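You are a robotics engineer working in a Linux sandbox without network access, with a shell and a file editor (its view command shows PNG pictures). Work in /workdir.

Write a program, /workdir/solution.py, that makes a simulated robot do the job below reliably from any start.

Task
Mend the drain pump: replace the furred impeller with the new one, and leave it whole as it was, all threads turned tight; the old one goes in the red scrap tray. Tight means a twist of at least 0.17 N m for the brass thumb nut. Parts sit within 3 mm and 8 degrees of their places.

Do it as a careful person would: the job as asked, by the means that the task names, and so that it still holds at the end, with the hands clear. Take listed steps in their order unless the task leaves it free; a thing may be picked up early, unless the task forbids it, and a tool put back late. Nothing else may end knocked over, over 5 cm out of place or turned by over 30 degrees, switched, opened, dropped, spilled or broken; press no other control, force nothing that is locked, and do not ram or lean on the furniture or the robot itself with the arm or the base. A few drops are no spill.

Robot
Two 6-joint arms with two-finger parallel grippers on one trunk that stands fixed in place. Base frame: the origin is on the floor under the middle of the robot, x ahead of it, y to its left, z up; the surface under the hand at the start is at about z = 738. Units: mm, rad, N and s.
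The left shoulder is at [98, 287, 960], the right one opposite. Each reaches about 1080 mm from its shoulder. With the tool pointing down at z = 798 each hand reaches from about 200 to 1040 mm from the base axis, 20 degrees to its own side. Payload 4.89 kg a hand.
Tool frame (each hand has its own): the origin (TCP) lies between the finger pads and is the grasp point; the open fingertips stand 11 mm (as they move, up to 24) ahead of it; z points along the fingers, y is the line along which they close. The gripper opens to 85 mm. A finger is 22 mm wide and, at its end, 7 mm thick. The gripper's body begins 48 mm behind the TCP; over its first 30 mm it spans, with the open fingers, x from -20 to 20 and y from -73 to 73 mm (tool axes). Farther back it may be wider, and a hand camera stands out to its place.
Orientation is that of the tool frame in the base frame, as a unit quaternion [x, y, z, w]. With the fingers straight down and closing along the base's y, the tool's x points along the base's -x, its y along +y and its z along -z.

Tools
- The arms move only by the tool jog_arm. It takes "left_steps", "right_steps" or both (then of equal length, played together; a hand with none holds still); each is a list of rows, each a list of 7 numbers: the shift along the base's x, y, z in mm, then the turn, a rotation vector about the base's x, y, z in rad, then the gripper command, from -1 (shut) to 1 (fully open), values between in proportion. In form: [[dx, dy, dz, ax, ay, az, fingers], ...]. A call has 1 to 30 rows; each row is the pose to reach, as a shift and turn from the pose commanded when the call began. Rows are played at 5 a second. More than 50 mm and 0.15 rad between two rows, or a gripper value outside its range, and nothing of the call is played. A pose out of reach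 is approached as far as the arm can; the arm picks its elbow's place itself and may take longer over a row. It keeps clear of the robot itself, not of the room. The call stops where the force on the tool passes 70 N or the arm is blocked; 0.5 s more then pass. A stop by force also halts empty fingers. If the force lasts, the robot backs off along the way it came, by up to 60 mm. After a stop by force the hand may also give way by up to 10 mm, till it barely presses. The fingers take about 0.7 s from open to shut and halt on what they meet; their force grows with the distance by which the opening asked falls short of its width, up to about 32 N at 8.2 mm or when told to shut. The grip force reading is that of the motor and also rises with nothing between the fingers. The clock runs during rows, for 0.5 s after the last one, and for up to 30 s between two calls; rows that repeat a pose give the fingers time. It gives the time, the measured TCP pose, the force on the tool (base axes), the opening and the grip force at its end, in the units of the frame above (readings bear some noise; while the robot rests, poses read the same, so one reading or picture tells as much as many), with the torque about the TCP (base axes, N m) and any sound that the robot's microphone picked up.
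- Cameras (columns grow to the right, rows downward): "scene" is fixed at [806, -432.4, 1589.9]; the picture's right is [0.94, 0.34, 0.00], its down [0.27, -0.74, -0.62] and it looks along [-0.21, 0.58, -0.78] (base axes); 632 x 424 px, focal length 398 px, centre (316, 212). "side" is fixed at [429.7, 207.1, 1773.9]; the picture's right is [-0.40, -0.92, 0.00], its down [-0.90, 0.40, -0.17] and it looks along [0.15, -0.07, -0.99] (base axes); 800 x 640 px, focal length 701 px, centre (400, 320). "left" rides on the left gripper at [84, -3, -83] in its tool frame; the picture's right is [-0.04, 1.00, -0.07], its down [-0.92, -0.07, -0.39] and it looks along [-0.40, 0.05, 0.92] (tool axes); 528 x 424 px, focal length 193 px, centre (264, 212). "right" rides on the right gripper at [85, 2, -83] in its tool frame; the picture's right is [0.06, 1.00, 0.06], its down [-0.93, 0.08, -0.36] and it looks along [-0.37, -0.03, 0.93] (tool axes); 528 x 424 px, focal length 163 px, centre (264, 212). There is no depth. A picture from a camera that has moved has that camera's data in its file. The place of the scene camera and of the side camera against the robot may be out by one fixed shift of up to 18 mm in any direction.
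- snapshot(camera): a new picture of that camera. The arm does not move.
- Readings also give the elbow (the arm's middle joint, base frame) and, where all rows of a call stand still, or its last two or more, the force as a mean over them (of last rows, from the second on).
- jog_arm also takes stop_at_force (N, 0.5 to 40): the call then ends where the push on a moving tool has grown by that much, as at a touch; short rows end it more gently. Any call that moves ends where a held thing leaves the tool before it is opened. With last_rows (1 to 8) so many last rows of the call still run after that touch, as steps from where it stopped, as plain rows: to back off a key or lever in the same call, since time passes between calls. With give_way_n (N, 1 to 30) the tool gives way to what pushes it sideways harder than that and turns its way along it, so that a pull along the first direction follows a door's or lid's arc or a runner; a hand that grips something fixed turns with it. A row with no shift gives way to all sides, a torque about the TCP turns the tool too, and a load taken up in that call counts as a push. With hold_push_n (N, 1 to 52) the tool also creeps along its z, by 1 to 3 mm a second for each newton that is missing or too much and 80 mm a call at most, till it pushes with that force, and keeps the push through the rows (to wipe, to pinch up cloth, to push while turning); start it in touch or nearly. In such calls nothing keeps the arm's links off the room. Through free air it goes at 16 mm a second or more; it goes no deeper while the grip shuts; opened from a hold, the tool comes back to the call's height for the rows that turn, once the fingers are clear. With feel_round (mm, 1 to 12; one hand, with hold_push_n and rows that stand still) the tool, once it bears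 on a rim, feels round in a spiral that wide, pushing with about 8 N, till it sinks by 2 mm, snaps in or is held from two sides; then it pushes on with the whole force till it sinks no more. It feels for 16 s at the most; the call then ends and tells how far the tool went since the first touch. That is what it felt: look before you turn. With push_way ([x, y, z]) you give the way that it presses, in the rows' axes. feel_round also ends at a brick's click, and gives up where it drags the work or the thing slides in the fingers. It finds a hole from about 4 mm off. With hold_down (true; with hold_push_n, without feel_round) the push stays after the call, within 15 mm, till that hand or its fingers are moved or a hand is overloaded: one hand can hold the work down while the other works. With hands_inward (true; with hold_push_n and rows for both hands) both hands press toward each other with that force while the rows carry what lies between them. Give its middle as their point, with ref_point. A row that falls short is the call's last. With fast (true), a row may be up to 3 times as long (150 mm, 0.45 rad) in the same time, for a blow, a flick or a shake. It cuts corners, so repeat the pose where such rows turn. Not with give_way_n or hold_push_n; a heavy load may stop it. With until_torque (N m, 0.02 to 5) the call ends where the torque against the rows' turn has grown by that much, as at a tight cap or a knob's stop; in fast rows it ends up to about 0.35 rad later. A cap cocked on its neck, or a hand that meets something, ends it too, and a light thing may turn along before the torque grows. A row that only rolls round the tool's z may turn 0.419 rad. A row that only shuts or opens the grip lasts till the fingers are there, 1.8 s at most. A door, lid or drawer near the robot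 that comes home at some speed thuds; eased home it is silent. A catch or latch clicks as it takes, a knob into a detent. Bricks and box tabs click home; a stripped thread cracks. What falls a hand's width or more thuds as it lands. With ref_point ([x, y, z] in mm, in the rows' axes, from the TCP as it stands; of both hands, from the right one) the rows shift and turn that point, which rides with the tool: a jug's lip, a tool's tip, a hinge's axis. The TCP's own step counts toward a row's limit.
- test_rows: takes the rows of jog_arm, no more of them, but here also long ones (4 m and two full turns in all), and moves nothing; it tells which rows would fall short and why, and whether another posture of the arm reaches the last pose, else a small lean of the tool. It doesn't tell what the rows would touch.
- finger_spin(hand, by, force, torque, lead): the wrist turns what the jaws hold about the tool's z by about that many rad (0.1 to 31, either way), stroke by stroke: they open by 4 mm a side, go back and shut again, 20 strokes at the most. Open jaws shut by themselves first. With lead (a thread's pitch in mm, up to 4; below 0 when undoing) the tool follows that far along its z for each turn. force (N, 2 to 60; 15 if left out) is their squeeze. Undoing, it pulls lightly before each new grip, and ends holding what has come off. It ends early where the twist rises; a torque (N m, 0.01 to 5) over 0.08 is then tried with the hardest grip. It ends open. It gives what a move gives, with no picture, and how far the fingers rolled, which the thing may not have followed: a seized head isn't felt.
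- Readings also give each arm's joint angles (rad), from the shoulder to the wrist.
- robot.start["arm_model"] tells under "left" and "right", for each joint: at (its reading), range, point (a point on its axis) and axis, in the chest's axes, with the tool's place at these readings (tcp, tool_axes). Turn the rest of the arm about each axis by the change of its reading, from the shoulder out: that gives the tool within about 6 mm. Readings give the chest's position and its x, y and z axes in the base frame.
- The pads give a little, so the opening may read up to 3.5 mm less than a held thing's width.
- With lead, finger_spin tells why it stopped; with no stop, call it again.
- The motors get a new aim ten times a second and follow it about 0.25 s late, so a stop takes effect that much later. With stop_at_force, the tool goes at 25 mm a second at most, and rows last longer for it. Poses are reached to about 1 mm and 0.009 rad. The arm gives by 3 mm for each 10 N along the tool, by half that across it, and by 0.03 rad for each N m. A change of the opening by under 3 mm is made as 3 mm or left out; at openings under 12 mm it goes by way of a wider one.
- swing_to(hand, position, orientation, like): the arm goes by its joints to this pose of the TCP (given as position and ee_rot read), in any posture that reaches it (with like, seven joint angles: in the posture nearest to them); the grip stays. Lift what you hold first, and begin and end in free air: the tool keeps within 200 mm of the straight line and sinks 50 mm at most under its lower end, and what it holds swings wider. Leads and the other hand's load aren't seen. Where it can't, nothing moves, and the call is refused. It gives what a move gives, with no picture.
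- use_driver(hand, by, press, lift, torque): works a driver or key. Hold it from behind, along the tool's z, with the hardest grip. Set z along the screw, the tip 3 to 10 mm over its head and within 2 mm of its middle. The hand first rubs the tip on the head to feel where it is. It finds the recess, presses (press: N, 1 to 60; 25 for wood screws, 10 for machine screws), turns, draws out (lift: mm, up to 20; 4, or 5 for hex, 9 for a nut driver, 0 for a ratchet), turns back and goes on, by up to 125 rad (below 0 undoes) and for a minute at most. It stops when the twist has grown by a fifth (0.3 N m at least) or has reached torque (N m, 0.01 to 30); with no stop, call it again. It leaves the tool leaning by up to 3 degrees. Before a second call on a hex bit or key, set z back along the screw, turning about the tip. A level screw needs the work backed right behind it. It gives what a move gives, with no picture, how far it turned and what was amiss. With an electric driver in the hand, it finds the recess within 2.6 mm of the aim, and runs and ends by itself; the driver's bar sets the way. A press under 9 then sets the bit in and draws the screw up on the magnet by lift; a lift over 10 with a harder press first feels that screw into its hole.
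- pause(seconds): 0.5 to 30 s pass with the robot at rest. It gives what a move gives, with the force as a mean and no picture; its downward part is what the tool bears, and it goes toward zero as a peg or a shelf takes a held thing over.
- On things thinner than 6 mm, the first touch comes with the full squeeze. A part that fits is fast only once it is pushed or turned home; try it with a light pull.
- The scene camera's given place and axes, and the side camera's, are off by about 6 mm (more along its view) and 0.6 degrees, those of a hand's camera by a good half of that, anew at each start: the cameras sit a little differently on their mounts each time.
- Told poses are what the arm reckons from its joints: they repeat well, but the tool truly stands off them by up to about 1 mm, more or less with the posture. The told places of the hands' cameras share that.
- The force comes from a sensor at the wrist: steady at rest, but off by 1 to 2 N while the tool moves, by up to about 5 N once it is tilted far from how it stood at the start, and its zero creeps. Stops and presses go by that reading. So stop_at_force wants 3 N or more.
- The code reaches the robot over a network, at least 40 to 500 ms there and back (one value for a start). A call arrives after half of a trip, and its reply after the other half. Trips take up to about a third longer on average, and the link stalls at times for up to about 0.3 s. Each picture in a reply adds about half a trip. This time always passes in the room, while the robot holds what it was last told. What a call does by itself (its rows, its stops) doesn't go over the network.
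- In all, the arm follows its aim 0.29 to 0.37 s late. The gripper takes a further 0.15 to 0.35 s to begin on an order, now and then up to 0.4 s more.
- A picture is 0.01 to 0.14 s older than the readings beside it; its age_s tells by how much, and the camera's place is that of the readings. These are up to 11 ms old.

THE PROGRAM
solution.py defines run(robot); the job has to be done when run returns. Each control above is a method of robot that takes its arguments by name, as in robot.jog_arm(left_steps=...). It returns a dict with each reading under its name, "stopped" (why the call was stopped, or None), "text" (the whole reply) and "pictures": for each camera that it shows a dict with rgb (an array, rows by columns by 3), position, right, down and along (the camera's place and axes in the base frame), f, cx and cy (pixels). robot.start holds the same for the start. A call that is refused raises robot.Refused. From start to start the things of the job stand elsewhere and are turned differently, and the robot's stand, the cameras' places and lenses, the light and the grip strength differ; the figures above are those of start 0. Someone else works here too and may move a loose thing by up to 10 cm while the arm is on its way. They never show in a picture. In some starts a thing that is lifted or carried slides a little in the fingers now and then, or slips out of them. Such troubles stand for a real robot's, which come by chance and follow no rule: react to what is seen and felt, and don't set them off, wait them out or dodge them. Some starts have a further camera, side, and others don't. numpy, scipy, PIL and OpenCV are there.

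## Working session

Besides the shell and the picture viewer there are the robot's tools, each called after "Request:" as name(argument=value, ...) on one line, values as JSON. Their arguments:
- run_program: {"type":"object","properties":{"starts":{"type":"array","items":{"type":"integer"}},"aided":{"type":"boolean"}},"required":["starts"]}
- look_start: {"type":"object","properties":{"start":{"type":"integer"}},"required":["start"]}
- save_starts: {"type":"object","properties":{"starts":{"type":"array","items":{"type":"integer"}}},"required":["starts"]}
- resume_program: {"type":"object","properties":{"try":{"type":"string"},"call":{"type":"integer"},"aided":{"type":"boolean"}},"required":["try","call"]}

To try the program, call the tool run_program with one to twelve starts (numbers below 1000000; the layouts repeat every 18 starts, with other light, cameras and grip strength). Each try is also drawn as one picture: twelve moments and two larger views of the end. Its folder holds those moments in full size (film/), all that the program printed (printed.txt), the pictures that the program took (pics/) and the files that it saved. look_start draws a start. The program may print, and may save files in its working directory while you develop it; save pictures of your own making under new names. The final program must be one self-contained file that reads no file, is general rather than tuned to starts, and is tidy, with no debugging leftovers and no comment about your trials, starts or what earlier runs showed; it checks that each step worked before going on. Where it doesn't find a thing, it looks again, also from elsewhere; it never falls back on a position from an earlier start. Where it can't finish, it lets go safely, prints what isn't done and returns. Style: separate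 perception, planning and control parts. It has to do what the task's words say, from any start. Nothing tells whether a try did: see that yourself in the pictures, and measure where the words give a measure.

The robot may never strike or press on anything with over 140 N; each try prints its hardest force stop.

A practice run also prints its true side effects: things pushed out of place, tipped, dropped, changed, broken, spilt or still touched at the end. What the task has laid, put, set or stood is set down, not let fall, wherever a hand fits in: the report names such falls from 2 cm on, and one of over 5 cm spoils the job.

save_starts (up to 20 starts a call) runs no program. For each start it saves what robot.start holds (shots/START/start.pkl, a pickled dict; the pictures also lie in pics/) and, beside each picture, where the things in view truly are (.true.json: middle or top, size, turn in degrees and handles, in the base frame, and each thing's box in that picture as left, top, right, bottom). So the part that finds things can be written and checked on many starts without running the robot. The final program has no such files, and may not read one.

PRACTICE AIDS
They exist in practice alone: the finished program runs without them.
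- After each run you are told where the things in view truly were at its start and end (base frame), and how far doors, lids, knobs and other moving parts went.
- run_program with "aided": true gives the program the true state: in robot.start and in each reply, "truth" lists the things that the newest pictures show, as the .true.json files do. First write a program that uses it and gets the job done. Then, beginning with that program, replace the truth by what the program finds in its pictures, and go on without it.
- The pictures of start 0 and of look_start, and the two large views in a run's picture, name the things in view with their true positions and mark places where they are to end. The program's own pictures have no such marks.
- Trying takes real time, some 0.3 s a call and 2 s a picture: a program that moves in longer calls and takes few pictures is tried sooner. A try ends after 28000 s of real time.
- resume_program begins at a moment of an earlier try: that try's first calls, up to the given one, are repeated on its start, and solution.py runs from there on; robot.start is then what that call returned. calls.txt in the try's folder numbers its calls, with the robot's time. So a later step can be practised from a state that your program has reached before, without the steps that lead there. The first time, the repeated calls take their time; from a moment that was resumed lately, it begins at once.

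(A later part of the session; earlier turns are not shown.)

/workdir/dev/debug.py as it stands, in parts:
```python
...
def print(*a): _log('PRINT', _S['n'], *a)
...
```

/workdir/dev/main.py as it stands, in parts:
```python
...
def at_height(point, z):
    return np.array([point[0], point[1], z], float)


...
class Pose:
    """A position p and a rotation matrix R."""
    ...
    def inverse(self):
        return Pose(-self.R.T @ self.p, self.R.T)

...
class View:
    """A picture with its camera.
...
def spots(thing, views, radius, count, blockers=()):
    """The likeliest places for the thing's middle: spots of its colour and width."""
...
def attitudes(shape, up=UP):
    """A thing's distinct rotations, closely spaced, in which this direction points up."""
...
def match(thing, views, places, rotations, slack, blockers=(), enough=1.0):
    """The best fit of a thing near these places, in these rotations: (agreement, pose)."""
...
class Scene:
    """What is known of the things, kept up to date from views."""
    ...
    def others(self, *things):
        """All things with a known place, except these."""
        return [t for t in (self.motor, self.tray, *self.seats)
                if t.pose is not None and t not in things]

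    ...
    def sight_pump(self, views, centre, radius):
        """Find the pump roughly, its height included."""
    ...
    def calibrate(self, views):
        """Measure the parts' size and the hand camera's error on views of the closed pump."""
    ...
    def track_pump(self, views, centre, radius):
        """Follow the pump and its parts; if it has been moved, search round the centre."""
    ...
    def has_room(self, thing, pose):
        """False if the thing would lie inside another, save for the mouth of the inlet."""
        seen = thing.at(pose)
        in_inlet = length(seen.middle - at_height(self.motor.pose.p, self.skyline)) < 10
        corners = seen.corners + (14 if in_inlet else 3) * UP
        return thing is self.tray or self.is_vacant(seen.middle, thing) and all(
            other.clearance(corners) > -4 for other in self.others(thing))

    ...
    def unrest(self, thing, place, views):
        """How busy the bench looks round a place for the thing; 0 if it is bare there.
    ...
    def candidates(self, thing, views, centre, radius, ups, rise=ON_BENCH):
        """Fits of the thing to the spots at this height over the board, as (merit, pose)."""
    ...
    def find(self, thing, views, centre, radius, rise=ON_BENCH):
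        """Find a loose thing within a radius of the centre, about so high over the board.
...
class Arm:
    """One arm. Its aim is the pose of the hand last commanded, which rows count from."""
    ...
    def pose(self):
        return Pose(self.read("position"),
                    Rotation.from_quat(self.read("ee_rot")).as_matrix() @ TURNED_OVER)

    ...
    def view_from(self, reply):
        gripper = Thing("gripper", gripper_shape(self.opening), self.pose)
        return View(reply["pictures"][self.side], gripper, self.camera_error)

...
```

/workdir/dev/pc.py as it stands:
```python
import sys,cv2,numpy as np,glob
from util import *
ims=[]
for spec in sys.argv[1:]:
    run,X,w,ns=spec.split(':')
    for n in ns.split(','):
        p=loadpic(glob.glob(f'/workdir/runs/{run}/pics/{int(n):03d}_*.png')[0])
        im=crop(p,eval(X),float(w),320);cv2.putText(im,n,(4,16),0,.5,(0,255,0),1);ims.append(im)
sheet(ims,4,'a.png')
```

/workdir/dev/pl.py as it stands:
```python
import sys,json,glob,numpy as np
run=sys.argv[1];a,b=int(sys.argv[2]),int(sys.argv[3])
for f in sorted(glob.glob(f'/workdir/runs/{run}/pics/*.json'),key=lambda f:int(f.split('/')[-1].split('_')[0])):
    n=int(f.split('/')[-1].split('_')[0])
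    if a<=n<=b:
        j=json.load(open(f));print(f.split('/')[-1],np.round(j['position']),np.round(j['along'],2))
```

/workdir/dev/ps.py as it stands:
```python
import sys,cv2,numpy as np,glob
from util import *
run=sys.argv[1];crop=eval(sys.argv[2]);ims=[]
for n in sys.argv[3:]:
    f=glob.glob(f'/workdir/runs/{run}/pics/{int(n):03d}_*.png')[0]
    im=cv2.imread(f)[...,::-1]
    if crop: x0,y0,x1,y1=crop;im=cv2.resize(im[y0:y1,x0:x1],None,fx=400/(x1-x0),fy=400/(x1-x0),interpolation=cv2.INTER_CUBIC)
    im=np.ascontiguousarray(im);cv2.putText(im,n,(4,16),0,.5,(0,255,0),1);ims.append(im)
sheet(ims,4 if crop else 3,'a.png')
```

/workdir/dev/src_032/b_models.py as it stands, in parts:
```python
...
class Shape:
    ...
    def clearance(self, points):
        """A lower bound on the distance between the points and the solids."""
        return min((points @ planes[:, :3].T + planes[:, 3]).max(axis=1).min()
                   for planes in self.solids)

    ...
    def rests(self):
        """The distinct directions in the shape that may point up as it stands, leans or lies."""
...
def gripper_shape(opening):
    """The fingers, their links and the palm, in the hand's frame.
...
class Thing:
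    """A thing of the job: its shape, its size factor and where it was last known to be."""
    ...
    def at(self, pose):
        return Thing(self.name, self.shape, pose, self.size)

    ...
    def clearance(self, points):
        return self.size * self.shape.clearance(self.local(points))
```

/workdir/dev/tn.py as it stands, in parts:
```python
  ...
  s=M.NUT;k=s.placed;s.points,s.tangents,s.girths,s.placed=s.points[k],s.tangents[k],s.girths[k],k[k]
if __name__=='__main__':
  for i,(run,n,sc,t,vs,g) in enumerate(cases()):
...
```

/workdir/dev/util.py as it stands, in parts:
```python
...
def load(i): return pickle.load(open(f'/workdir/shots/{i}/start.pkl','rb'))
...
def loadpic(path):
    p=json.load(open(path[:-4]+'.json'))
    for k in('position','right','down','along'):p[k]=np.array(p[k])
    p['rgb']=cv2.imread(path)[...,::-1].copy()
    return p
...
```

```bash
cd /workdir/dev; python pl.py 032_start444246 295 480 | cut -c1-70 | paste - - 
```

```text
309_left.json [ 755.  -35. 1008.] [ 0.02 -0.5  -0.86]	311_left.json [ 701. -154. 1008.] [ 0.45  0.22 -0.86]
320_left.json [ 705. -157.  995.] [ 0.44  0.23 -0.87]	322_left.json [759. -38. 995.] [ 0.02 -0.5  -0.87]
325_left.json [795. 181. 995.] [ 0.15 -0.48 -0.86]	327_left.json [774.  52. 994.] [ 0.37  0.34 -0.87]
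329_left.json [656.  10. 996.] [ 0.4   0.3  -0.87]	331_left.json [688. 136. 996.] [ 0.11 -0.49 -0.87]
334_left.json [ 669.   16. 1135.] [ 0.03 -0.5  -0.87]	336_left.json [ 617. -104. 1135.] [ 0.44  0.23 -0.87]
338_left.json [655.  10. 995.] [ 0.4   0.3  -0.86]	340_left.json [688. 136. 995.] [ 0.11 -0.49 -0.87]
344_left.json [ 642.  286. 1135.] [ 0.21 -0.45 -0.87]	346_left.json [ 637.  156. 1135.] [ 0.32  0.38 -0.87]
348_left.json [ 402.   70. 1135.] [ 0.41  0.28 -0.87]	350_left.json [ 440.  194. 1135.] [ 0.09 -0.49 -0.87]
352_left.json [686. 137. 994.] [ 0.11 -0.49 -0.86]	354_left.json [654.  10. 994.] [ 0.4   0.3  -0.87]
357_left.json [ 552.  403. 1135.] [ 0.11  0.49 -0.87]	359_left.json [ 494.  520. 1135.] [ 0.4  -0.3  -0.87]
362_left.json [794. 180. 995.] [ 0.16 -0.48 -0.87]	364_left.json [774.  51. 995.] [ 0.37  0.34 -0.87]
368_left.json [774.  51. 995.] [ 0.37  0.34 -0.87]	370_left.json [794. 180. 994.] [ 0.16 -0.48 -0.86]
372_left.json [688. 135. 995.] [ 0.11 -0.49 -0.87]	374_left.json [656.   9. 995.] [ 0.4   0.3  -0.87]
377_left.json [741. -10. 995.] [-0.14  0.48 -0.87]	379_left.json [644.  26. 995.] [ 0.46  0.2  -0.87]
381_left.json [671. 128. 995.] [ 0.23 -0.45 -0.86]	383_left.json [772. 112. 995.] [-0.42 -0.28 -0.86]
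389_left.json [656.  44. 886.] [ 0.38  0.19 -0.91]	396_left.json [794. 180. 995.] [ 0.16 -0.47 -0.87]
398_left.json [775.  51. 995.] [ 0.36  0.34 -0.87]	400_left.json [656.  10. 996.] [ 0.4   0.3  -0.87]
402_left.json [688. 136. 996.] [ 0.11 -0.49 -0.87]	405_left.json [772. 112. 995.] [-0.42 -0.28 -0.87]
407_left.json [670. 128. 995.] [ 0.23 -0.45 -0.87]	409_left.json [644.  26. 996.] [ 0.46  0.19 -0.87]
411_left.json [740. -10. 995.] [-0.14  0.48 -0.87]	418_left.json [669.  21. 886.] [ 0.26  0.34 -0.9 ]
425_left.json [794. 179. 995.] [ 0.16 -0.48 -0.87]	427_left.json [774.  50. 995.] [ 0.37  0.34 -0.87]
429_left.json [655.  10. 995.] [ 0.4   0.3  -0.86]	431_left.json [688. 136. 995.] [ 0.11 -0.49 -0.86]
434_left.json [771. 112. 995.] [-0.41 -0.28 -0.87]	436_left.json [671. 127. 995.] [ 0.23 -0.44 -0.87]
438_left.json [645.  25. 995.] [ 0.46  0.19 -0.87]	440_left.json [741. -10. 995.] [-0.14  0.48 -0.87]
446_left.json [581.  -4. 770.] [ 0.91  0.4  -0.1 ]	452_left.json [597.   4. 779.] [ 0.91  0.4  -0.1 ]
458_left.json [774.  52. 995.] [ 0.37  0.34 -0.87]	460_left.json [794. 181. 994.] [ 0.16 -0.48 -0.87]
462_left.json [688. 136. 995.] [ 0.11 -0.48 -0.87]	464_left.json [656.  10. 995.] [ 0.39  0.3  -0.87]
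468_left.json [ 616. -102. 1135.] [ 0.44  0.24 -0.87]	470_left.json [ 668.   17. 1135.] [ 0.03 -0.5  -0.87]
472_left.json [ 641.  286. 1135.] [ 0.21 -0.45 -0.87]	474_left.json [ 636.  156. 1135.] [ 0.32  0.38 -0.87]
476_left.json [ 401.   70. 1135.] [ 0.41  0.28 -0.87]	478_left.json [ 440.  195. 1135.] [ 0.08 -0.49 -0.87]
```

```bash
cd /workdir/dev; python pc.py '032_start444246:715,62,752:110:51,53,329,331,372,374,377,381,389,400,402,418,429,431,462,464'; cp a.png b.png; python ps.py 032_start444246 None 389 418 446 452 462 464
```

```text
(no output)
```

View /workdir/dev/b.png

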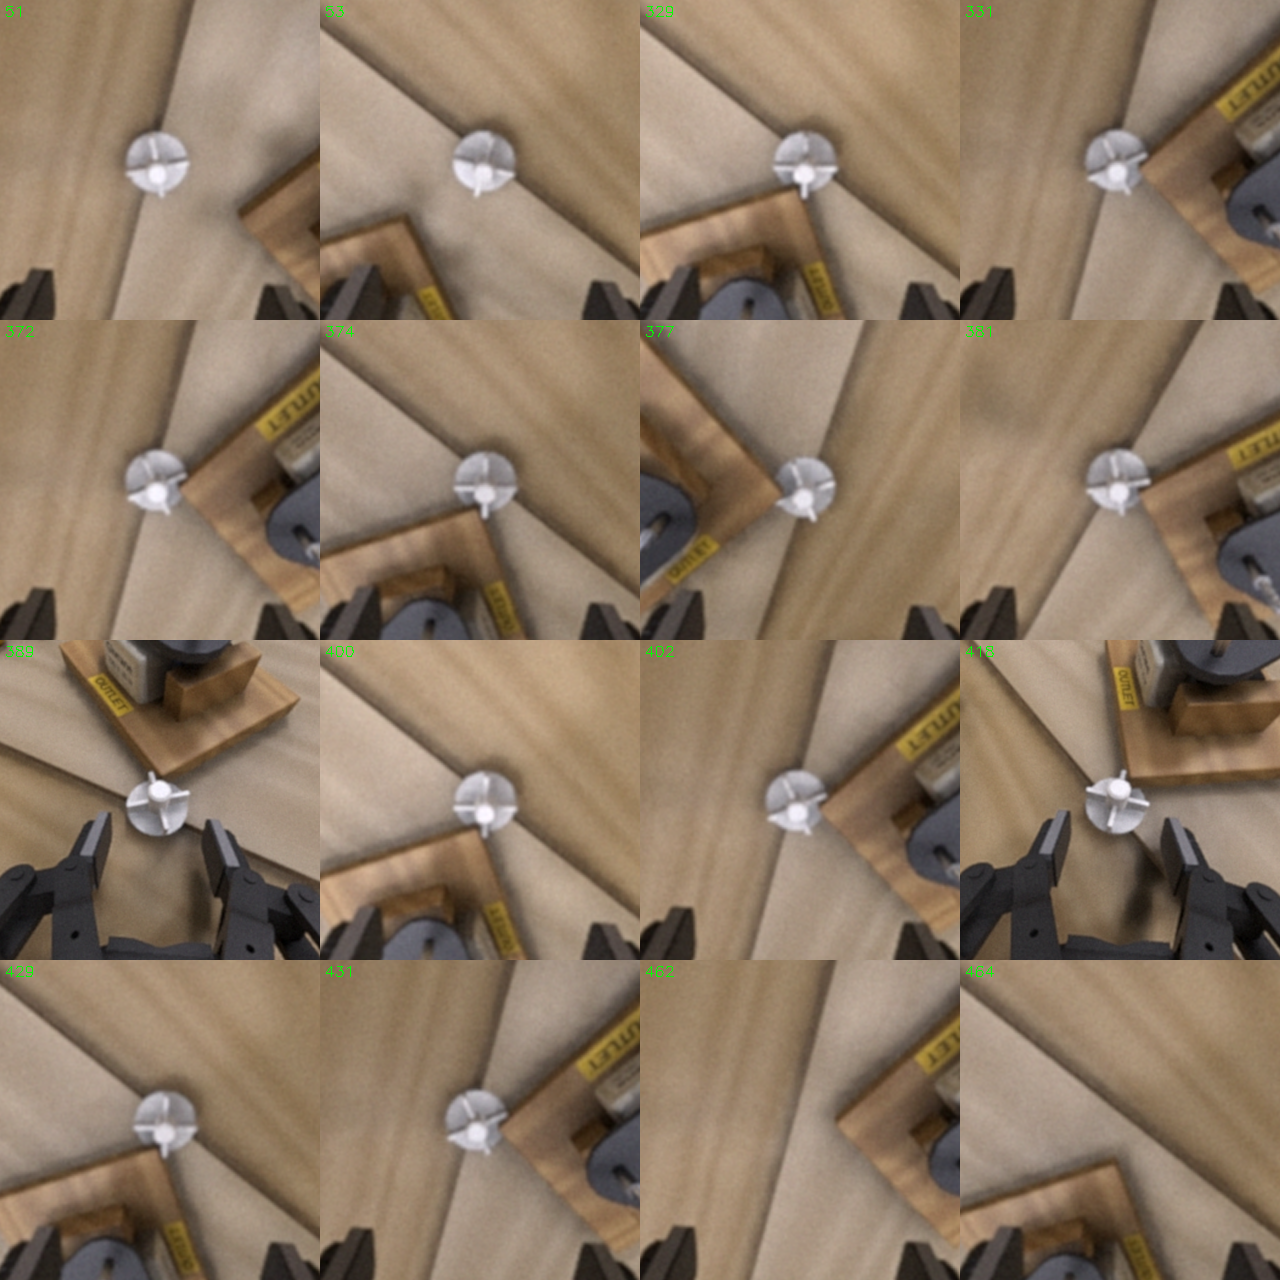

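View /workdir/dev/a.png

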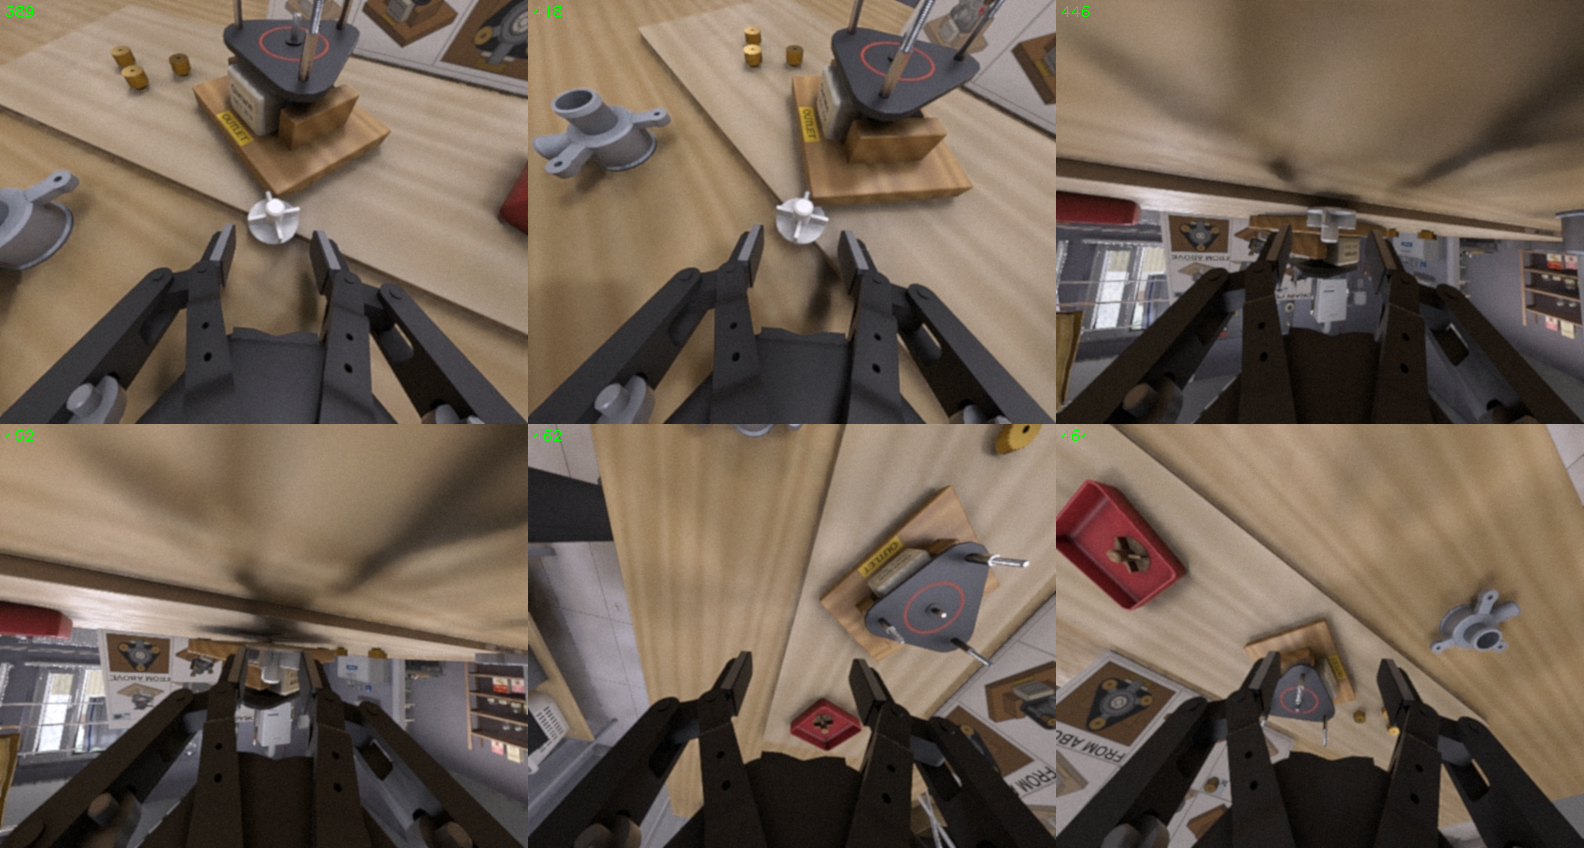

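```bash
cd /workdir/dev; cat src/c_perception.py
```

```text
# ======================================================================================
# Perception: colour spots suggest where a thing is; fitting its edges tells exactly.
# ======================================================================================

CALIBRATION_SLACK = (0.05, 4, 4, 0, 0.008, 0.008, 0.008)
NO_SHIFT = np.zeros((1, 3))


def sample(image, pixels):
    """Bilinear look-up at an array of pixel positions."""
    grid = (pixels.reshape(pixels.shape[0], -1, 2) - 0.5).astype(np.float32)
    values = cv2.remap(image, grid, None, cv2.INTER_LINEAR, borderMode=cv2.BORDER_REPLICATE)
    return values.reshape(pixels.shape[:-1] + image.shape[2:])


class View:
    """A picture with its camera.

    A hand camera also has its gripper, and the error of its told place: a shift in the
    tool's axes and a turn in its own, in one array that all its views share.
    """

    def __init__(self, picture, gripper=None, error=None):
        self.colours = np.log(np.asarray(picture["rgb"], np.float32) + 30)
        self.focal = picture["f"]
        self.centre = np.array([picture["cx"], picture["cy"]], float)
        axes = np.column_stack([picture[name] for name in ("right", "down", "along")])
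        self.told = Pose(picture["position"], Rotation.from_matrix(axes).as_matrix())
        self.gripper, self.error = gripper, error
        grey = self.colours.mean(axis=2, keepdims=True)
        self.vivid = cv2.GaussianBlur(grey + 2 * (self.colours - grey), (0, 0), 0.6)
        self.faint, self.directions = self._edge_directions()

    def _edge_directions(self):
        """The contrast of mere grain, and each clear edge's direction as a doubled angle."""
        dx, dy = (cv2.Scharr(self.vivid, cv2.CV_32F, i, 1 - i) / 32 for i in (1, 0))
        xx, yy, xy = (dx * dx).sum(axis=2), (dy * dy).sum(axis=2), (dx * dy).sum(axis=2)
        faint = max(0.03, 2 * float(np.sqrt(np.median(xx + yy))))
        return faint, np.dstack([xx - yy, 2 * xy]) / (xx + yy + faint ** 2)[..., None]

    @property
    def camera(self):
        if self.error is None:
            return self.told
        return Pose(self.told.p + self.gripper.pose.R @ self.error[:3],
                    self.told.R @ turn(self.error[3:]))

    def project(self, points):
        local = self.camera.inverse().apply(points)
        return self.centre + self.focal * local[..., :2] / np.maximum(local[..., 2:], 1.0)

    def pixel_size(self, point):
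        return length(point - self.camera.p) / self.focal

    def shows(self, points, blockers=()):
        pixels, eye = self.project(points), self.camera.p
        shown = np.all((pixels > 4) & (pixels < np.array(self.colours.shape[1::-1]) - 4), axis=1)
        for thing in list(blockers) + [self.gripper] * (self.gripper is not None):
            shown[shown] = ~thing.hides(points[shown], eye)
        return shown

    def edges_of(self, thing, blockers):
        """The indices, places and pictured normals of the thing's edge samples in sight."""
        points, tangents = thing.outline(self.camera.p)
        slant = length(np.cross(tangents, unit(points - self.camera.p)))
        side_on = slant > np.where(thing.shape.placed, 0.3, 0.75)
        seen = np.flatnonzero(side_on & self.shows(points, blockers))
        along = unit(self.project(points[seen] + tangents[seen]) - self.project(points[seen]))
        return seen, points[seen], along[:, ::-1] * (1, -1)

    def nearest_edges(self, pixels, normals, reach):
        """For each pixel the best edge within reach along its normal, and its weight."""
        steps = np.arange(-reach - 1, reach + 1.25, 0.5)
        lines = pixels[:, None] + steps[:, None] * normals[:, None]
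        aside = (normals[:, ::-1] * (1, -1))[:, None]
        profile = sum(sample(self.vivid, lines + k * aside) for k in (-0.8, 0, 0.8)) / 3
        slope = length(profile[:, 2:] - profile[:, :-2])
        before, here, after = slope[:, :-2], slope[:, 1:-1], slope[:, 2:]
        places = steps[2:-2] + 0.25 * (after - before) / np.maximum(2 * here - before - after, 1e-6)
        strength = (here >= before) * (here > after) * here
        nearness = np.exp(-(steps[2:-2] / reach) ** 2)
        best = np.arange(len(pixels)), np.argmax(strength * nearness, axis=1)
        weights = strength[best] ** 2 / (strength[best] ** 2 + (2 * self.faint) ** 2)
        return pixels + np.where(weights > 0, places[best], 0)[:, None] * normals, weights


def evidence(thing, view, blockers, shifts, directions):
    """For the thing's edge samples in a view: their weights, doubled normals and support.

    Samples that crowd together in the picture share their weight.
    """
    _, points, normals = view.edges_of(thing, [thing, *blockers])
    if not len(points):
        return np.zeros(0), np.zeros((0, 2)), np.zeros((len(shifts), 0))
    pictured = view.project(points) * view.pixel_size(thing.middle)
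    weights = 1 / np.exp(-cdist(pictured, pictured, "sqeuclidean") / 2).sum(axis=1)
    x, y = normals.T
    doubled = np.column_stack([x * x - y * y, 2 * x * y])
    found = sample(directions, view.project(points + shifts[:, None]))
    return weights, doubled, (found * doubled).sum(axis=2)


def agreement(thing, views, blockers=(), shifts=NO_SHIFT, blurred=None, wary=0.0):
    """How well the pictures' edges run along the thing's, up to 1, for each shift of it.

    wary discounts that share of the support which any one straight edge would give as well.
    """
    total, count = np.zeros(len(shifts)), 0.0
    for view, directions in zip(views, blurred or [view.directions for view in views]):
        weights, doubled, support = evidence(thing, view, blockers, shifts, directions)
        total += support @ weights - wary * length((support * weights) @ doubled)
        count += weights.sum()
    return total / max(count, 0.2 * len(thing.shape.points) * np.sqrt(len(views)))


def fit(slack, views, blockers=(), reaches=(3, 2, 1.5, 1.5), axes=np.eye(3), calibrate=False):
    """Move things until their edges lie on those in the views.

    slack maps each thing to how far off its pose may be: three shifts and three turns, in
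    the given axes. With calibrate, the things' size and the camera's error are fitted too.
    """
    things = list(slack)
    poses, middles = [t.pose for t in things], [t.middle for t in things]
    spread = np.concatenate([slack[t] for t in things] + [CALIBRATION_SLACK] * calibrate)
    size, error = things[0].size, np.copy(views[0].error)

    def apply(state):
        change = state * spread
        for i, thing in enumerate(things):
            shift, R = axes @ change[6 * i:6 * i + 3], turn(axes @ change[6 * i + 3:6 * i + 6])
            thing.pose = Pose(middles[i] + shift + R @ (poses[i].p - middles[i]), R @ poses[i].R)
            if calibrate:
                thing.size = size + change[-7]
        if calibrate:
            views[0].error[:] = error + change[-6:]

    def misses(state, matches):
        apply(state)
        return np.concatenate([
            ((view.project(thing.outline(view.camera.p)[0][seen]) - found) * normals).sum(axis=1)
            for view, thing, seen, normals, found, _ in matches])

    state, free = np.zeros(len(spread)), np.flatnonzero(spread)
    for reach in reaches:
        matches = []
        for view, thing in itertools.product(views, things):
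            seen, points, normals = view.edges_of(thing, [*things, *blockers])
            if len(seen):
                found, weights = view.nearest_edges(view.project(points), normals, reach)
                weights = weights * thing.shape.placed[seen]
                matches.append((view, thing, seen, normals, found, weights))
        if not matches:
            break
        strength = np.concatenate([match[-1] for match in matches])
        miss = misses(state, matches)
        slopes = np.column_stack([(misses(state + nudge, matches) - miss) / 0.01
                                  for nudge in 0.01 * np.eye(len(spread))[free]])
        for _ in range(4):
            weighted = slopes.T * strength / (1 + (3 * miss / reach) ** 2)
            step = np.linalg.solve(weighted @ slopes + np.eye(len(free)),
                                   -weighted @ miss - state[free])
            state[free] += step
            miss = miss + slopes @ step
        apply(state)


def ground(centre, radius, cell):
    """A square grid of level points round the centre."""
    steps = np.arange(-round(radius / cell), round(radius / cell) + 1) * cell
    return centre + np.dstack([*np.meshgrid(steps, steps), np.zeros((len(steps),) * 2)])


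def spots(thing, views, radius, count, blockers=()):
    """The likeliest places for the thing's middle: spots of its colour and width."""
    cell = thing.shape.radius / 6
    grid = ground(thing.middle, radius + 12 * cell, cell)
    total, looks = np.zeros(grid.shape[:2]), np.zeros(grid.shape[:2])
    for view in views:
        smooth = cv2.GaussianBlur(view.colours, (0, 0), 1.0)
        tint = sample(smooth, view.project(grid)) @ thing.shape.colour
        tint = cv2.GaussianBlur(tint, (0, 0), 2.2)
        around = [np.roll(tint, shift, (0, 1))
                  for shift in circle(0 * UP, 11, 8)[:, :2].round().astype(int)]
        shown = view.shows(grid.reshape(-1, 3), blockers).reshape(looks.shape)
        total += shown * np.sqrt(np.maximum(tint - np.sort(around, axis=0)[-2], 0))
        looks += shown
    merit = total / (looks + 0.5) * (apart(grid, thing.middle) <= radius)
    places = []
    while len(places) < count and merit.max() > 0:
        places.append(grid[np.unravel_index(merit.argmax(), merit.shape)])
        merit[apart(grid, places[-1]) < 1.5 * thing.shape.radius] = 0
    return places


def attitudes(shape, up=UP):
    """A thing's distinct rotations, closely spaced, in which this direction points up."""
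    period, step = shape.period, 6 / apart(shape.points, 0).max()
    if apart(up, 0) > 0.01:
        period, step = 2 * np.pi, max(step, 0.25)
    count = max(1, round(period / step))
    return [turn(yaw * UP) @ turn(-lean_towards(up)) for yaw in angles(count, period)]


def match(thing, views, places, rotations, slack, blockers=(), enough=1.0):
    """The best fit of a thing near these places, in these rotations: (agreement, pose)."""
    cell = max(1.0, slack[0] / 3)
    levels = np.array([-1, 0, 1]) * slack[2] if slack[2] > 3 else [0]
    shifts = np.vstack([ground(z * UP, 2 * slack[0], cell).reshape(-1, 3) for z in levels])
    blur = [max(0.7, 0.5 * cell / view.pixel_size(thing.middle)) for view in views]
    blurred = [cv2.GaussianBlur(v.directions, (0, 0), b) for v, b in zip(views, blur)]
    best = (0.0, thing.pose)
    for place in places:
        guesses = []
        for R in rotations:
            guess = thing.at(Pose(place - R @ UP * thing.size * thing.shape.height, R))
            merits = agreement(guess, views, blockers, shifts, blurred)
            guess.pose = guess.pose.shifted(shifts[merits.argmax()])
            guesses.append((merits.max(), guess))
        for _, guess in sorted(guesses, key=first)[-3:]:
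            fit({guess: slack}, views, blockers, (round(2 + 2 * max(blur)), 3, 2, 1.5, 1.5))
            merit = agreement(guess, views, blockers)[0]
            if merit > best[0]:
                best = (merit, guess.pose)
        if best[0] > enough:
            break
    return best


def clutter(views, grid, blockers):
    """How far the surface is from bare at each point of a grid: about 0 to 1, 1 if unseen."""
    worst, looks = np.zeros(grid.shape[:2]), np.zeros(grid.shape[:2])
    for view in views:
        shown = view.shows(grid.reshape(-1, 3), blockers).reshape(looks.shape)
        shown = cv2.erode(shown.astype(np.uint8), np.ones((7, 7), np.uint8))
        edges = length(cv2.GaussianBlur(view.directions, (0, 0), 2.0))
        worst = np.maximum(worst, shown * sample(edges, view.project(grid)))
        looks += shown
    return np.where(looks > 0, worst, 1.0)


class Scene:
    """What is known of the things, kept up to date from views."""

    LIKELY, FAIR, SURE, SHARP = 0.22, 0.35, 0.45, 0.6

    def __init__(self):
        self.motor = Thing("pump", MOTOR)
        self.housing = Thing("housing", HOUSING)
        self.nuts = [Thing("thumb nut", NUT) for _ in STUD_ANGLES]
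        self.old = Thing("furred impeller", OLD_IMPELLER)
        self.new = Thing("new impeller", NEW_IMPELLER)
        self.tray = Thing("scrap tray", TRAY)
        self.seats = {self.housing: HOUSING_SEAT * UP,
                      self.old: IMPELLER_SEAT * UP, self.new: IMPELLER_SEAT * UP}
        self.seats.update({nut: stud_place(i, NUT_SEAT) for i, nut in enumerate(self.nuts)})
        self.fitted = [self.old, self.housing, *self.nuts]
        self.fallen = set()
        self.held = None

    @property
    def floor(self):
        """The height of the board that the pump stands on."""
        return TABLE_Z + BOARD_THICKNESS if self.motor.pose is None else self.motor.pose.p[2]

    @property
    def skyline(self):
        return self.floor + (HOUSING_SEAT + HOUSING_TOP) * self.motor.size

    def others(self, *things):
        """All things with a known place, except these."""
        return [t for t in (self.motor, self.tray, *self.seats)
                if t.pose is not None and t not in things]

    def seat(self, part):
        return Pose(self.motor.point(self.seats[part]), self.motor.pose.R)

    def gap(self, part):
        """How far a part stands above its seat."""
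        return part.pose.p[2] - self.seat(part).p[2]

    def outer_parts(self):
        """The parts on the pump that can be seen."""
        covered = (self.old, self.new) if self.housing in self.fitted else ()
        return [part for part in self.fitted if part not in covered]

    def whole_pump(self):
        shape = MOTOR.joined(*((part.shape, self.seats[part]) for part in self.outer_parts()))
        return Thing("pump", shape, self.motor.pose, self.motor.size)

    def guess(self, thing, point):
        return thing.at(Pose(at_height(point, self.floor)))

    def put_pump(self, pose):
        """Take the pump, with its parts as they sit on it, to be at this pose."""
        before, self.motor.pose = self.motor.pose, pose
        for part in self.fitted:
            moved = self.seat(part) if before is None else pose @ before.inverse() @ part.pose
            part.pose = Pose(at_height(self.seat(part).p, moved.p[2]), moved.R)

    def sight_pump(self, views, centre, radius):
        """Find the pump roughly, its height included."""
        pump = self.guess(self.whole_pump(), centre)
        merit, pose = match(pump, views, spots(pump, views, radius, 3), attitudes(pump.shape),
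                            (12, 12, 7, 0, 0, 0.1), enough=self.FAIR)
        if merit >= self.LIKELY:
            self.put_pump(pose)
        return merit >= self.LIKELY

    def calibrate(self, views):
        """Measure the parts' size and the hand camera's error on views of the closed pump."""
        pump = self.whole_pump()
        fit({pump: (5, 5, 5, 0, 0, 0.05)}, views, reaches=(10, 8, 6, 4, 3, 2), calibrate=True)
        self.put_pump(pump.pose)
        self.resize(pump.size)
        for part in self.fitted:
            part.pose = self.seat(part)
        things = [self.motor, *self.outer_parts()]
        fit({thing: (1, 1, 2, 0, 0, 0.02) for thing in things}, views, calibrate=True)
        good = all(agreement(thing, views, things)[0] > self.SURE for thing in things)
        self.resize(self.motor.size if good else 1.0)
        views[0].error[:] *= good
        return good

    def resize(self, size):
        for part in (self.motor, *self.seats):
            part.size = size

    def track_pump(self, views, centre, radius):
        """Follow the pump and its parts; if it has been moved, search round the centre."""
        pump, blockers = self.whole_pump(), self.others(self.motor, *self.fitted)
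        nearby = [turn(a * UP) @ pump.pose.R for a in np.linspace(-0.15, 0.15, 7)]
        merit, pose = match(pump, views, [pump.middle], nearby, (3, 3, 0, 0, 0, 0.05), blockers)
        if merit < self.SURE:
            places = [pump.middle, *spots(self.guess(pump, centre), views, radius, 3, blockers)]
            merit, pose = match(pump, views, places, attitudes(pump.shape),
                                (12, 12, 0, 0, 0, 0.1), blockers)
        if merit < self.SURE:
            return False
        self.put_pump(pose)
        slack = {part: (1, 1, 1.5, 0, 0, 0.03) for part in self.outer_parts()}
        fit({self.motor: (1, 1, 0, 0, 0, 0.02), **slack}, views, blockers)
        return True

    def is_vacant(self, place, thing):
        """True unless a look-alike of the thing is known to be there."""
        return all(length(place - other.middle) > 1.3 * thing.shape.radius
                   for other in self.others(thing) if other.shape.radius == thing.shape.radius)

    def has_room(self, thing, pose):
        """False if the thing would lie inside another, save for the mouth of the inlet."""
        seen = thing.at(pose)
        in_inlet = length(seen.middle - at_height(self.motor.pose.p, self.skyline)) < 10
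        corners = seen.corners + (14 if in_inlet else 3) * UP
        return thing is self.tray or self.is_vacant(seen.middle, thing) and all(
            other.clearance(corners) > -4 for other in self.others(thing))

    def doubt(self, thing, pose, views):
        """What speaks against a fallen thing's pose: little to go by, or no footing."""
        seen, blockers = thing.at(pose), self.others(thing)
        afloat = min(abs(seen.lowest - self.floor + below) for below in (0, BOARD_THICKNESS))
        if seen.lowest > self.floor:
            afloat = min(afloat, *(other.clearance(seen.corners) for other in blockers))
        scant = agreement(seen, views, blockers) - agreement(seen, views, blockers, wary=0.5)
        propped = length(thing.shape.stances - UP @ pose.R).min() > 0.22
        return scant[0] + 0.05 * np.clip(afloat - 1, 0, 4) + 0.06 * propped

    def unrest(self, thing, place, views):
        """How busy the bench looks round a place for the thing; 0 if it is bare there.

        It tells a part from its picture on the leaflet.
        """
        extent = apart(thing.shape.corners, 0).max()
        grid = ground(at_height(place, self.floor), extent + 60, 3.0)
        busy = clutter(views, grid, self.others(thing))
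        around = busy[abs(apart(grid, place) - extent - 30) < 18]
        return max(np.median(around * (around < 1)) - 0.3, 0.0)

    def candidates(self, thing, views, centre, radius, ups, rise=ON_BENCH):
        """Fits of the thing to the spots at this height over the board, as (merit, pose)."""
        guess, blockers = thing.at(Pose(at_height(centre, self.floor + rise))), self.others(thing)
        off, fits = max(4.0, thing.shape.radius / 4), []
        places = [p for p in spots(guess, views, radius, 8, blockers) if self.is_vacant(p, thing)]
        for place in places[:5 if rise == ON_BENCH else 3]:
            unrest = self.unrest(thing, place, views) if rise == ON_BENCH else 0.0
            for up in ups if unrest < 0.25 else ():
                tilt = 0.15 * (up[2] < 0.99)
                merit, pose = match(guess, views, [place], attitudes(thing.shape, up),
                                    (off, off, 5, tilt, tilt, 0.15), blockers)
                doubt = self.doubt(thing, pose, views) if thing in self.fallen else 0.3 * tilt
                if self.has_room(thing, pose) and not 0.01 < pose.tilt < 0.25:
                    fits.append((merit - doubt - 2 * unrest, pose))
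        return fits

    def sightings(self, thing, views, centre, radius):
        """Where something like the thing shows from afar, the likeliest place first."""
        ups, places = thing.shape.rests() if thing in self.fallen else (UP,), []
        fits = self.candidates(thing, views, centre, radius, ups)
        for merit, pose in sorted(fits, key=first)[::-1]:
            place = thing.at(pose).middle
            if merit > (self.LIKELY + self.FAIR) / 2 and all(apart(place, p) > 40 for p in places):
                places.append(place)
        return places

    def find(self, thing, views, centre, radius, rise=ON_BENCH):
        """Find a loose thing within a radius of the centre, about so high over the board.

        It stands or leans there, unless it has fallen: then it may lie any way up, and on
        the pump as well.
        """
        rests, pump = thing.shape.rests(), self.motor.pose.p
        fits = [(0.0, None), *self.candidates(thing, views, centre, radius, rests[:1], rise)]
        if thing in self.fallen:
            fits += self.candidates(thing, views, centre, radius, rests[1:], rise)
            area = (centre, radius) if radius < 100 else (pump, 100)
            for ledge in PUMP_LEDGES if apart(centre, pump) < radius + 100 else ():
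                fits += self.candidates(thing, views, *area, rests, self.motor.size * ledge)
        elif thing is not self.tray and max(fits, key=first)[0] < self.SHARP:
            leaning = [up for up in rests[1:] if up[2] > 0.8]
            fits += self.candidates(thing, views, centre, radius, leaning, rise)
        merit, pose = max(fits, key=first)
        if merit > self.FAIR:
            thing.pose = pose
        return merit > self.FAIR

    def pump_in_place(self, view):
        """True if this view shows the pump where it is taken to be."""
        blockers = self.others(self.motor, *self.fitted)
        nudges = ground(0 * UP, 3, 0.75).reshape(-1, 3)
        merits = agreement(self.whole_pump(), [view], blockers, nudges)
        return merits.max() > self.SURE and length(nudges[merits.argmax()]) < 1.2

    def confirm(self, thing, views):
        """Refine a thing's pose, provided that the newest view still shows it there."""
        guess, blockers = thing.at(thing.pose), self.others(thing)
        tilt = 0.1 if thing.pose.tilt > 0.1 else 0.0
        fit({guess: (1.5, 1.5, 2, tilt, tilt, 0.05)}, views, blockers, (4, 3, 2, 1.5, 1.5))
        there = agreement(guess, views[-1:], blockers)[0] >= self.FAIR
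        if there:
            thing.pose = guess.pose
        return there

    def see_held(self, view):
        """The pose of the held thing in this view from the hand, or None if it isn't seen.

        One view can't tell a slide across the pads from one along them; it takes the latter.
        """
        hand, thing = view.gripper.pose, self.held
        shifts = np.outer(np.arange(-12, 8.5, 0.5), hand.R @ UP)
        guesses = []
        for twist in np.linspace(-0.15, 0.15, 7):
            turned = thing.pose @ Pose.facing(0 * UP, twist)
            merits = agreement(thing.at(turned), [view], (), shifts) - 0.01 * length(shifts)
            best = turned.shifted(shifts[merits.argmax()])
            guesses.append((merits.max() - 0.5 * abs(twist), best))
        guess = thing.at(max(guesses, key=first)[1])
        fit({guess: (0, 0.3, 1, 0.01, 0.08, 0.03)}, [view], axes=hand.R)
        before, after = agreement(thing, [view])[0], agreement(guess, [view])[0]
        if max(before, after) < self.FAIR:
            return None
        return guess.pose if after > before + 0.15 else thing.pose
```

Request:
save_starts(starts=[444246])

```text
shots/444246: start.pkl, pics/000_scene.true.json, pics/000_right.true.json, pics/000_left.true.json, pics/000_side.true.json
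```

```bash
cd /workdir/dev; cat vis.py resume.py mk.sh ed.py; ls
```

```text
import glob,sys
from util import *
def build():
    src=''.join(open(f).read() for f in sorted(glob.glob('/workdir/dev/src/*.py')))
    open('/workdir/dev/main.py','w').write(src)
build()
import main as M
np.set_printoptions(suppress=True,precision=2,linewidth=160)
def mkview(p,err):
    v=M.View(p,M.Thing('g',M.gripper_shape(float(p['opening'])),M.Pose(p['tp'],p['tR']@np.diag([-1.,1,-1]))),err) if 'tp' in p else M.View(p)
    v.rgb=p['rgb'];return v
def overlay(v,things,X,w,n=500,grip=False):
    u=v.project(np.array(X,float));d=v.camera.inverse().apply(X)[2];k=n/(2*w*v.focal/d)
    A=np.array([[k,0,n/2-k*(u[0]-.5)],[0,k,n/2-k*(u[1]-.5)]]);im=cv2.warpAffine(v.rgb,A,(n,n),flags=cv2.INTER_CUBIC)
    if grip:
        g=np.stack(np.meshgrid(np.arange(0,n,6),np.arange(0,n,6)),-1).reshape(-1,2);px=(g-n/2)/k+u
        P=v.camera.apply(np.column_stack([(px-v.centre)/v.focal,np.ones(len(px))])*300)
        for q in g[v.gripper.hides(P,v.camera.p)]: im[q[1],q[0]]=(0,255,255)
    for t in things:
        _,P,N=v.edges_of(t,things)
        for q in (v.project(P)-u)*k+n/2: cv2.circle(im,(int(q[0]*16),int(q[1]*16)),18,(0,255,0),-1,cv2.LINE_AA,4)
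    return im
def truepose(t,addyaw=0):
    return M.Pose([*t['centre'][:2],t['foot_top_z'][0]],M.turn(np.radians(t['yaw']+addyaw)*M.UP))
SH={'pump':M.MOTOR,'housing':M.HOUSING,'thumb nut':M.NUT,'furred impeller':M.OLD_IMPELLER,'new impeller':M.NEW_IMPELLER,'scrap tray':M.TRAY}
def shot(run,n):
    p=pickle.load(open(f'/workdir/runs/{run}/v_{n:04d}.pkl','rb'));p['rgb']=cv2.imdecode(p['rgb'],1)
    v=mkview(p,p.get('err'));v.p=p;v.things=[]
    for name,P,R,k,fitted,held in p['things']:
        t=M.Thing(name,SH[name],M.Pose(P,R),k);t.fitted=fitted;t.held=held;v.things.append(t)
    return v
def shots(run,a=0,b=9999): return [n for n in sorted(int(f[-8:-4]) for f in glob.glob(f'/workdir/runs/{run}/v_[0-9]*.pkl')) if a<=n<=b]
def named(v,n): return [t for t in v.things if t.name==n]


def restore(robot, run, n, fitted=None, steadying=False):
    import glob
    s0 = pickle.load(open('/workdir/shots/0/start.pkl', 'rb'))
    robot.start.setdefault('arm_model', s0['arm_model'])
    _S['job'] = job = Repair(_Robot(robot)); _S['n'] = n
    fs = [f for f in sorted(glob.glob(f'/workdir/runs/{run}/v_*.pkl')) if int(f[-8:-4]) > n]
    p = next(q for q in (pickle.load(open(f, 'rb')) for f in fs) if 'err' in q)
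    sc = job.scene; job.hand.camera_error[:] = p['err']; sc.fitted = []
    pool = [sc.motor, sc.tray, *sc.seats]
    for name, P, R, k, fit_, held in p['things']:
        t = next(x for x in pool if x.name == name); pool.remove(t)
        t.pose, t.size = Pose(P, R), k
        if fit_: sc.fitted.append(t)
    sc.resize(sc.motor.size)
    for a in (job.hand, job.helper): a.ask_opening(a.opening)
    job.steadying = bool(job.helper.pose.tilt > 0.3)
    return job
def guarded(f):
    def run(robot):
        import builtins
        try: f(robot)
        except Exception: _log('PRINT CRASH', traceback.format_exc()); builtins.print(traceback.format_exc())
        builtins.print(''.join(l[6:200].rstrip() + '\n' for l in open('log.txt') if l.startswith('PRINT'))[-2500:])
    return run
def probe(job, nut):
    hand = job.hand
    top = nut.point(NUT_TOP * UP) + fingertip_reach(0) * UP
    job.travel(hand.reach.over(top + 9 * UP), opening=0)
    hand.feel(-14 * UP, step=0.7, force=5); z = hand.pose.p[2]
    hand.go(hand.aim.shifted(20 * UP))
    return round(float(z - fingertip_reach(0) - NUT_TOP * nut.size), 2)
def probe_ear(job, i):
    hand, h = job.hand, job.scene.housing
    top = h.point(HOUSING_TOP * UP) + fingertip_reach(0) * UP
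    job.travel(hand.reach.over(top + 9 * UP), opening=19 * h.size)
    hand.feel(-14 * UP, step=0.7, force=5); z = hand.pose.p[2]
    hand.go(hand.aim.shifted(20 * UP))
    return round(z - fingertip_reach(0), 2)
def curve(job, nut, by, step, limit):
    hand = job.hand; out = []
    job.reach_for(nut, hand.reach.over(nut.pose.p + Hold(nut).grasp(0).p, 2.8), job.pump_views)
    for w in np.arange(2.8 - step, 2.79 - by, -step):
        hand.roll_to(w); out.append(round(100 * hand.twist))
        if hand.twist > limit: break
    job.release()
    return out
def truths():
    return [(x['name'][-7:], x['foot_top_z'][0], x['tilt']) for x in _S['truth'] if 'nut' in x['name'] or 'housing' in x['name']]
def drop(job, part, where, lean=(0, 0, 0), height=0):
    sc, hand = job.scene, job.hand
    _log('DROP', _S['n'], part.name, where, lean)
    if not job.attempt(job.fetch, part): return
    p = at_height(sc.motor.pose.p + where, job.cruise_height() + height)
    job.travel(Pose.facing(p, hand.reach.neutral_yaw(p) + (1.2 if lean[0] < 0 else 0) * -1, lean))
    hand.open_to(60); hand.rest(); hand.open_to(0)
    try: job.check_hold()
    except Setback: job.recover()
    n = _S['n']; ok = job.attempt(job.put_aside, part)
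    print(part.name, 'aside', ok, _S['n'] - n, _true(part))
#!/bin/bash
cd /workdir/dev && cat src/*.py > main.py && python3 -m pyflakes main.py 2>/dev/null; cat main.py debug.py $1 > ../solution.py && (cd /tmp && python3 -c "import runpy;runpy.run_path('/workdir/solution.py')") && wc -l main.py
import glob
def sub(old,new,count=1):
    hits=[f for f in glob.glob('/workdir/dev/src/*.py') if old in open(f).read()]
    assert len(hits)==1,(old[:60],hits)
    s=open(hits[0]).read();assert count==0 or s.count(old)==count,(old[:60],s.count(old))
    open(hits[0],'w').write(s.replace(old,new))
def block(start,end,new):
    hits=[f for f in glob.glob('/workdir/dev/src/*.py') if start in open(f).read()]
    assert len(hits)==1,(start,hits)
    s=open(hits[0]).read();i=s.index(start);j=s.index(end,i+len(start)) if end else len(s)
    open(hits[0],'w').write(s[:i]+new+s[j:])
a.png
b.png
both.sh
debug.py
dims.py
dims2.py
e.py
e1.py
e2.py
e3.py
e4.py
e5.py
e6.py
e7.py
e8.py
e9.py
e_reflow.py
ed.py
lg.sh
lib0.py
lib1.py
main.py
mk.sh
new.txt
o.txt
o1.txt
o2.txt
old.txt
pc.py
pics.py
pl.py
ps.py
resume.py
src
src_019
src_021
src_022
src_023
src_024
src_024pre
src_032
t.py
t1.py
t2.py
t3.py
t4.py
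t5.py
t6.py
tf.py
th.py
tn.py
tq.py
tt.py
ty.py
un.py
util.py
vis.py
x1.py
x2.py
x3.py
x4.py
x5.py
x6.py
x7.py
x8.py
x9.py
```

```bash
cd /workdir/dev; cat > u1.py <<'E'
from vis import *
import time
run='032_start444246'
s0=pickle.load(open('/workdir/shots/444246/start.pkl','rb'))
class R: start=s0
arm=M.Arm(R,'left');v0=arm.view_from(s0);m=v0.told.inverse()@v0.gripper.pose;err=arm.camera_error
def uv(n,opening=70):
    p=loadpic(glob.glob(f'/workdir/runs/{run}/pics/{n:03d}_left.png')[0])
    v=M.View(p);v=M.View(p,M.Thing('g',M.gripper_shape(opening),v.told@m),err);v.rgb=p['rgb'];return v
def V(*ns): return [uv(n) for n in ns]
sc=M.Scene()
print(sc.sight_pump(V(4,6),np.array([885.,100,0]),160),sc.calibrate(V(4,6,9,11,13,16)),sc.motor.pose.p,sc.motor.size,err)
print(sc.find(sc.new,V(51,53),np.array([715.,62,0]),50),sc.new.pose.p,sc.new.pose.tilt)
if __name__=='__main__':
    import json
    for t in json.load(open('/workdir/shots/444246/pics/000_side.true.json')): print(t if not isinstance(t,dict) else {k:t[k] for k in t if k in('name','centre','foot_top_z','size')})
    sc.fitted=[]
    for t in (sc.housing,sc.old,*sc.nuts): t.pose=None
    print(sc.track_pump(V(325,327),np.array([834.,118,0]),160),sc.motor.pose.p)
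    vs=V(329,331);rests=sc.new.shape.rests()
    for mer,p in sc.candidates(sc.new,vs,sc.new.pose.p,160,rests[:1]): print('cand',mer,p.p,p.tilt)
    g=sc.new.at(M.Pose(M.at_height(sc.new.pose.p,sc.floor+M.ON_BENCH)))
    pl=M.spots(g,vs,160,8,sc.others(sc.new));print(pl)
    mer,p=M.match(g,vs,pl[:1],M.attitudes(g.shape),(4.5,4.5,5,0,0,.15),sc.others(sc.new));print(mer,p.p,p.tilt,sc.has_room(sc.new,p),sc.motor.clearance(sc.new.at(p).corners+3*M.UP),sc.unrest(sc.new,pl[0],vs))
E
python u1.py; grep -n "ON_BENCH =\|BOARD_THICKNESS =\|PUMP_LEDGES =\|BASE_TOP" src/*.py; sed -n '/^def motor_shape/,/^def /p' src/b_models.py
```

```text
True True [878.81  87.64 750.52] 1.0592503707352452 [-0.96 -0.04  0.    0.01 -0.01  0.01]
True [712.03  62.31 751.02] 0.0
time_s
things
True [825.09 109.5  750.52]
cand 0.14386214314902696 [725.48 125.17 749.76] 0.0
cand 0.09698561893255304 [723.2  154.56 750.62] 0.0
cand 0.023620355787626574 [573.26  78.72 740.95] 0.0
cand 0.11570454526890973 [721.54 186.93 746.79] 0.0
[array([708.77,  59.04, 753.14]), array([731.63, 127.64, 753.14]), array([731.63, 157.04, 753.14]), array([565.03,  81.91, 753.14]), array([731.63, 186.44, 753.14]), array([712.03,  88.44, 753.14]), array([672.83,  13.31, 753.14]), array([764.3 , 196.24, 753.14])]
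0.6430818635681196 [711.53  63.23 750.87] 0.0 False -4.414896636679511 0.0
src/b_models.py:7:BOARD_THICKNESS = 11.0
src/b_models.py:8:ON_BENCH = -4.0
src/b_models.py:12:BASE_TOP = 17.4
src/b_models.py:25:PUMP_LEDGES = np.array([BASE_TOP, PLATE_TOP, NUT_SEAT + 2, NUT_SEAT + 14])
src/b_models.py:179:    corners = np.array([[x, y, BASE_TOP], [-x, y, BASE_TOP], [-x, -y, BASE_TOP], [x, -y, BASE_TOP]])
src/b_models.py:182:    shape.solid(box((-x, x), (-y, y), (0, BASE_TOP)))
src/b_models.py:183:    shape.solid(box((-50, 50), (-30, 30), (BASE_TOP, 42)))
src/b_models.py:184:    shape.solid(box((-24, 24), (-48, 30), (BASE_TOP, 58)))
src/d_planning.py:208:    corners = motor.point(box((-65, 65), (-48, 48), (BASE_TOP,)))
def motor_shape():
    shape = Shape(GREY, 45.0, PLATE_TOP + 12)
    x, y = BASE_HALF_X, BASE_HALF_Y
    corners = np.array([[x, y, BASE_TOP], [-x, y, BASE_TOP], [-x, -y, BASE_TOP], [x, -y, BASE_TOP]])
    for i in range(4):
        shape.line(corners[i - 1], corners[i], 8.0)
    shape.solid(box((-x, x), (-y, y), (0, BASE_TOP)))
    shape.solid(box((-50, 50), (-30, 30), (BASE_TOP, 42)))
    shape.solid(box((-24, 24), (-48, 30), (BASE_TOP, 58)))
    lobes = [PLATE_CIRCLE * heading(angle) + PLATE_TOP * UP for angle in STUD_ANGLES]
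    for stud, angle in enumerate(STUD_ANGLES):
        side = PLATE_CORNER * heading(angle - np.pi / 3)
        shape.line(lobes[stud - 1] + side, lobes[stud] + side, 3.0)
        spokes = np.array([heading(angle + a) for a in np.linspace(-0.95, 0.95, 14)])
        shape.edges(lobes[stud] + PLATE_CORNER * spokes, np.cross(UP, spokes))
        shape.drum(stud_place(stud, 0), 3.5, PLATE_TOP, STUD_TOP)
    shape.solid(np.vstack([circle(lobe - below * UP, PLATE_CORNER, 12)
                           for lobe in lobes for below in (0, 3)]))
    for radius in (SEAL_INNER, SEAL_OUTER):
        shape.ring(PLATE_TOP * UP, radius, 4.0)
    return shape


def housing_shape():
```

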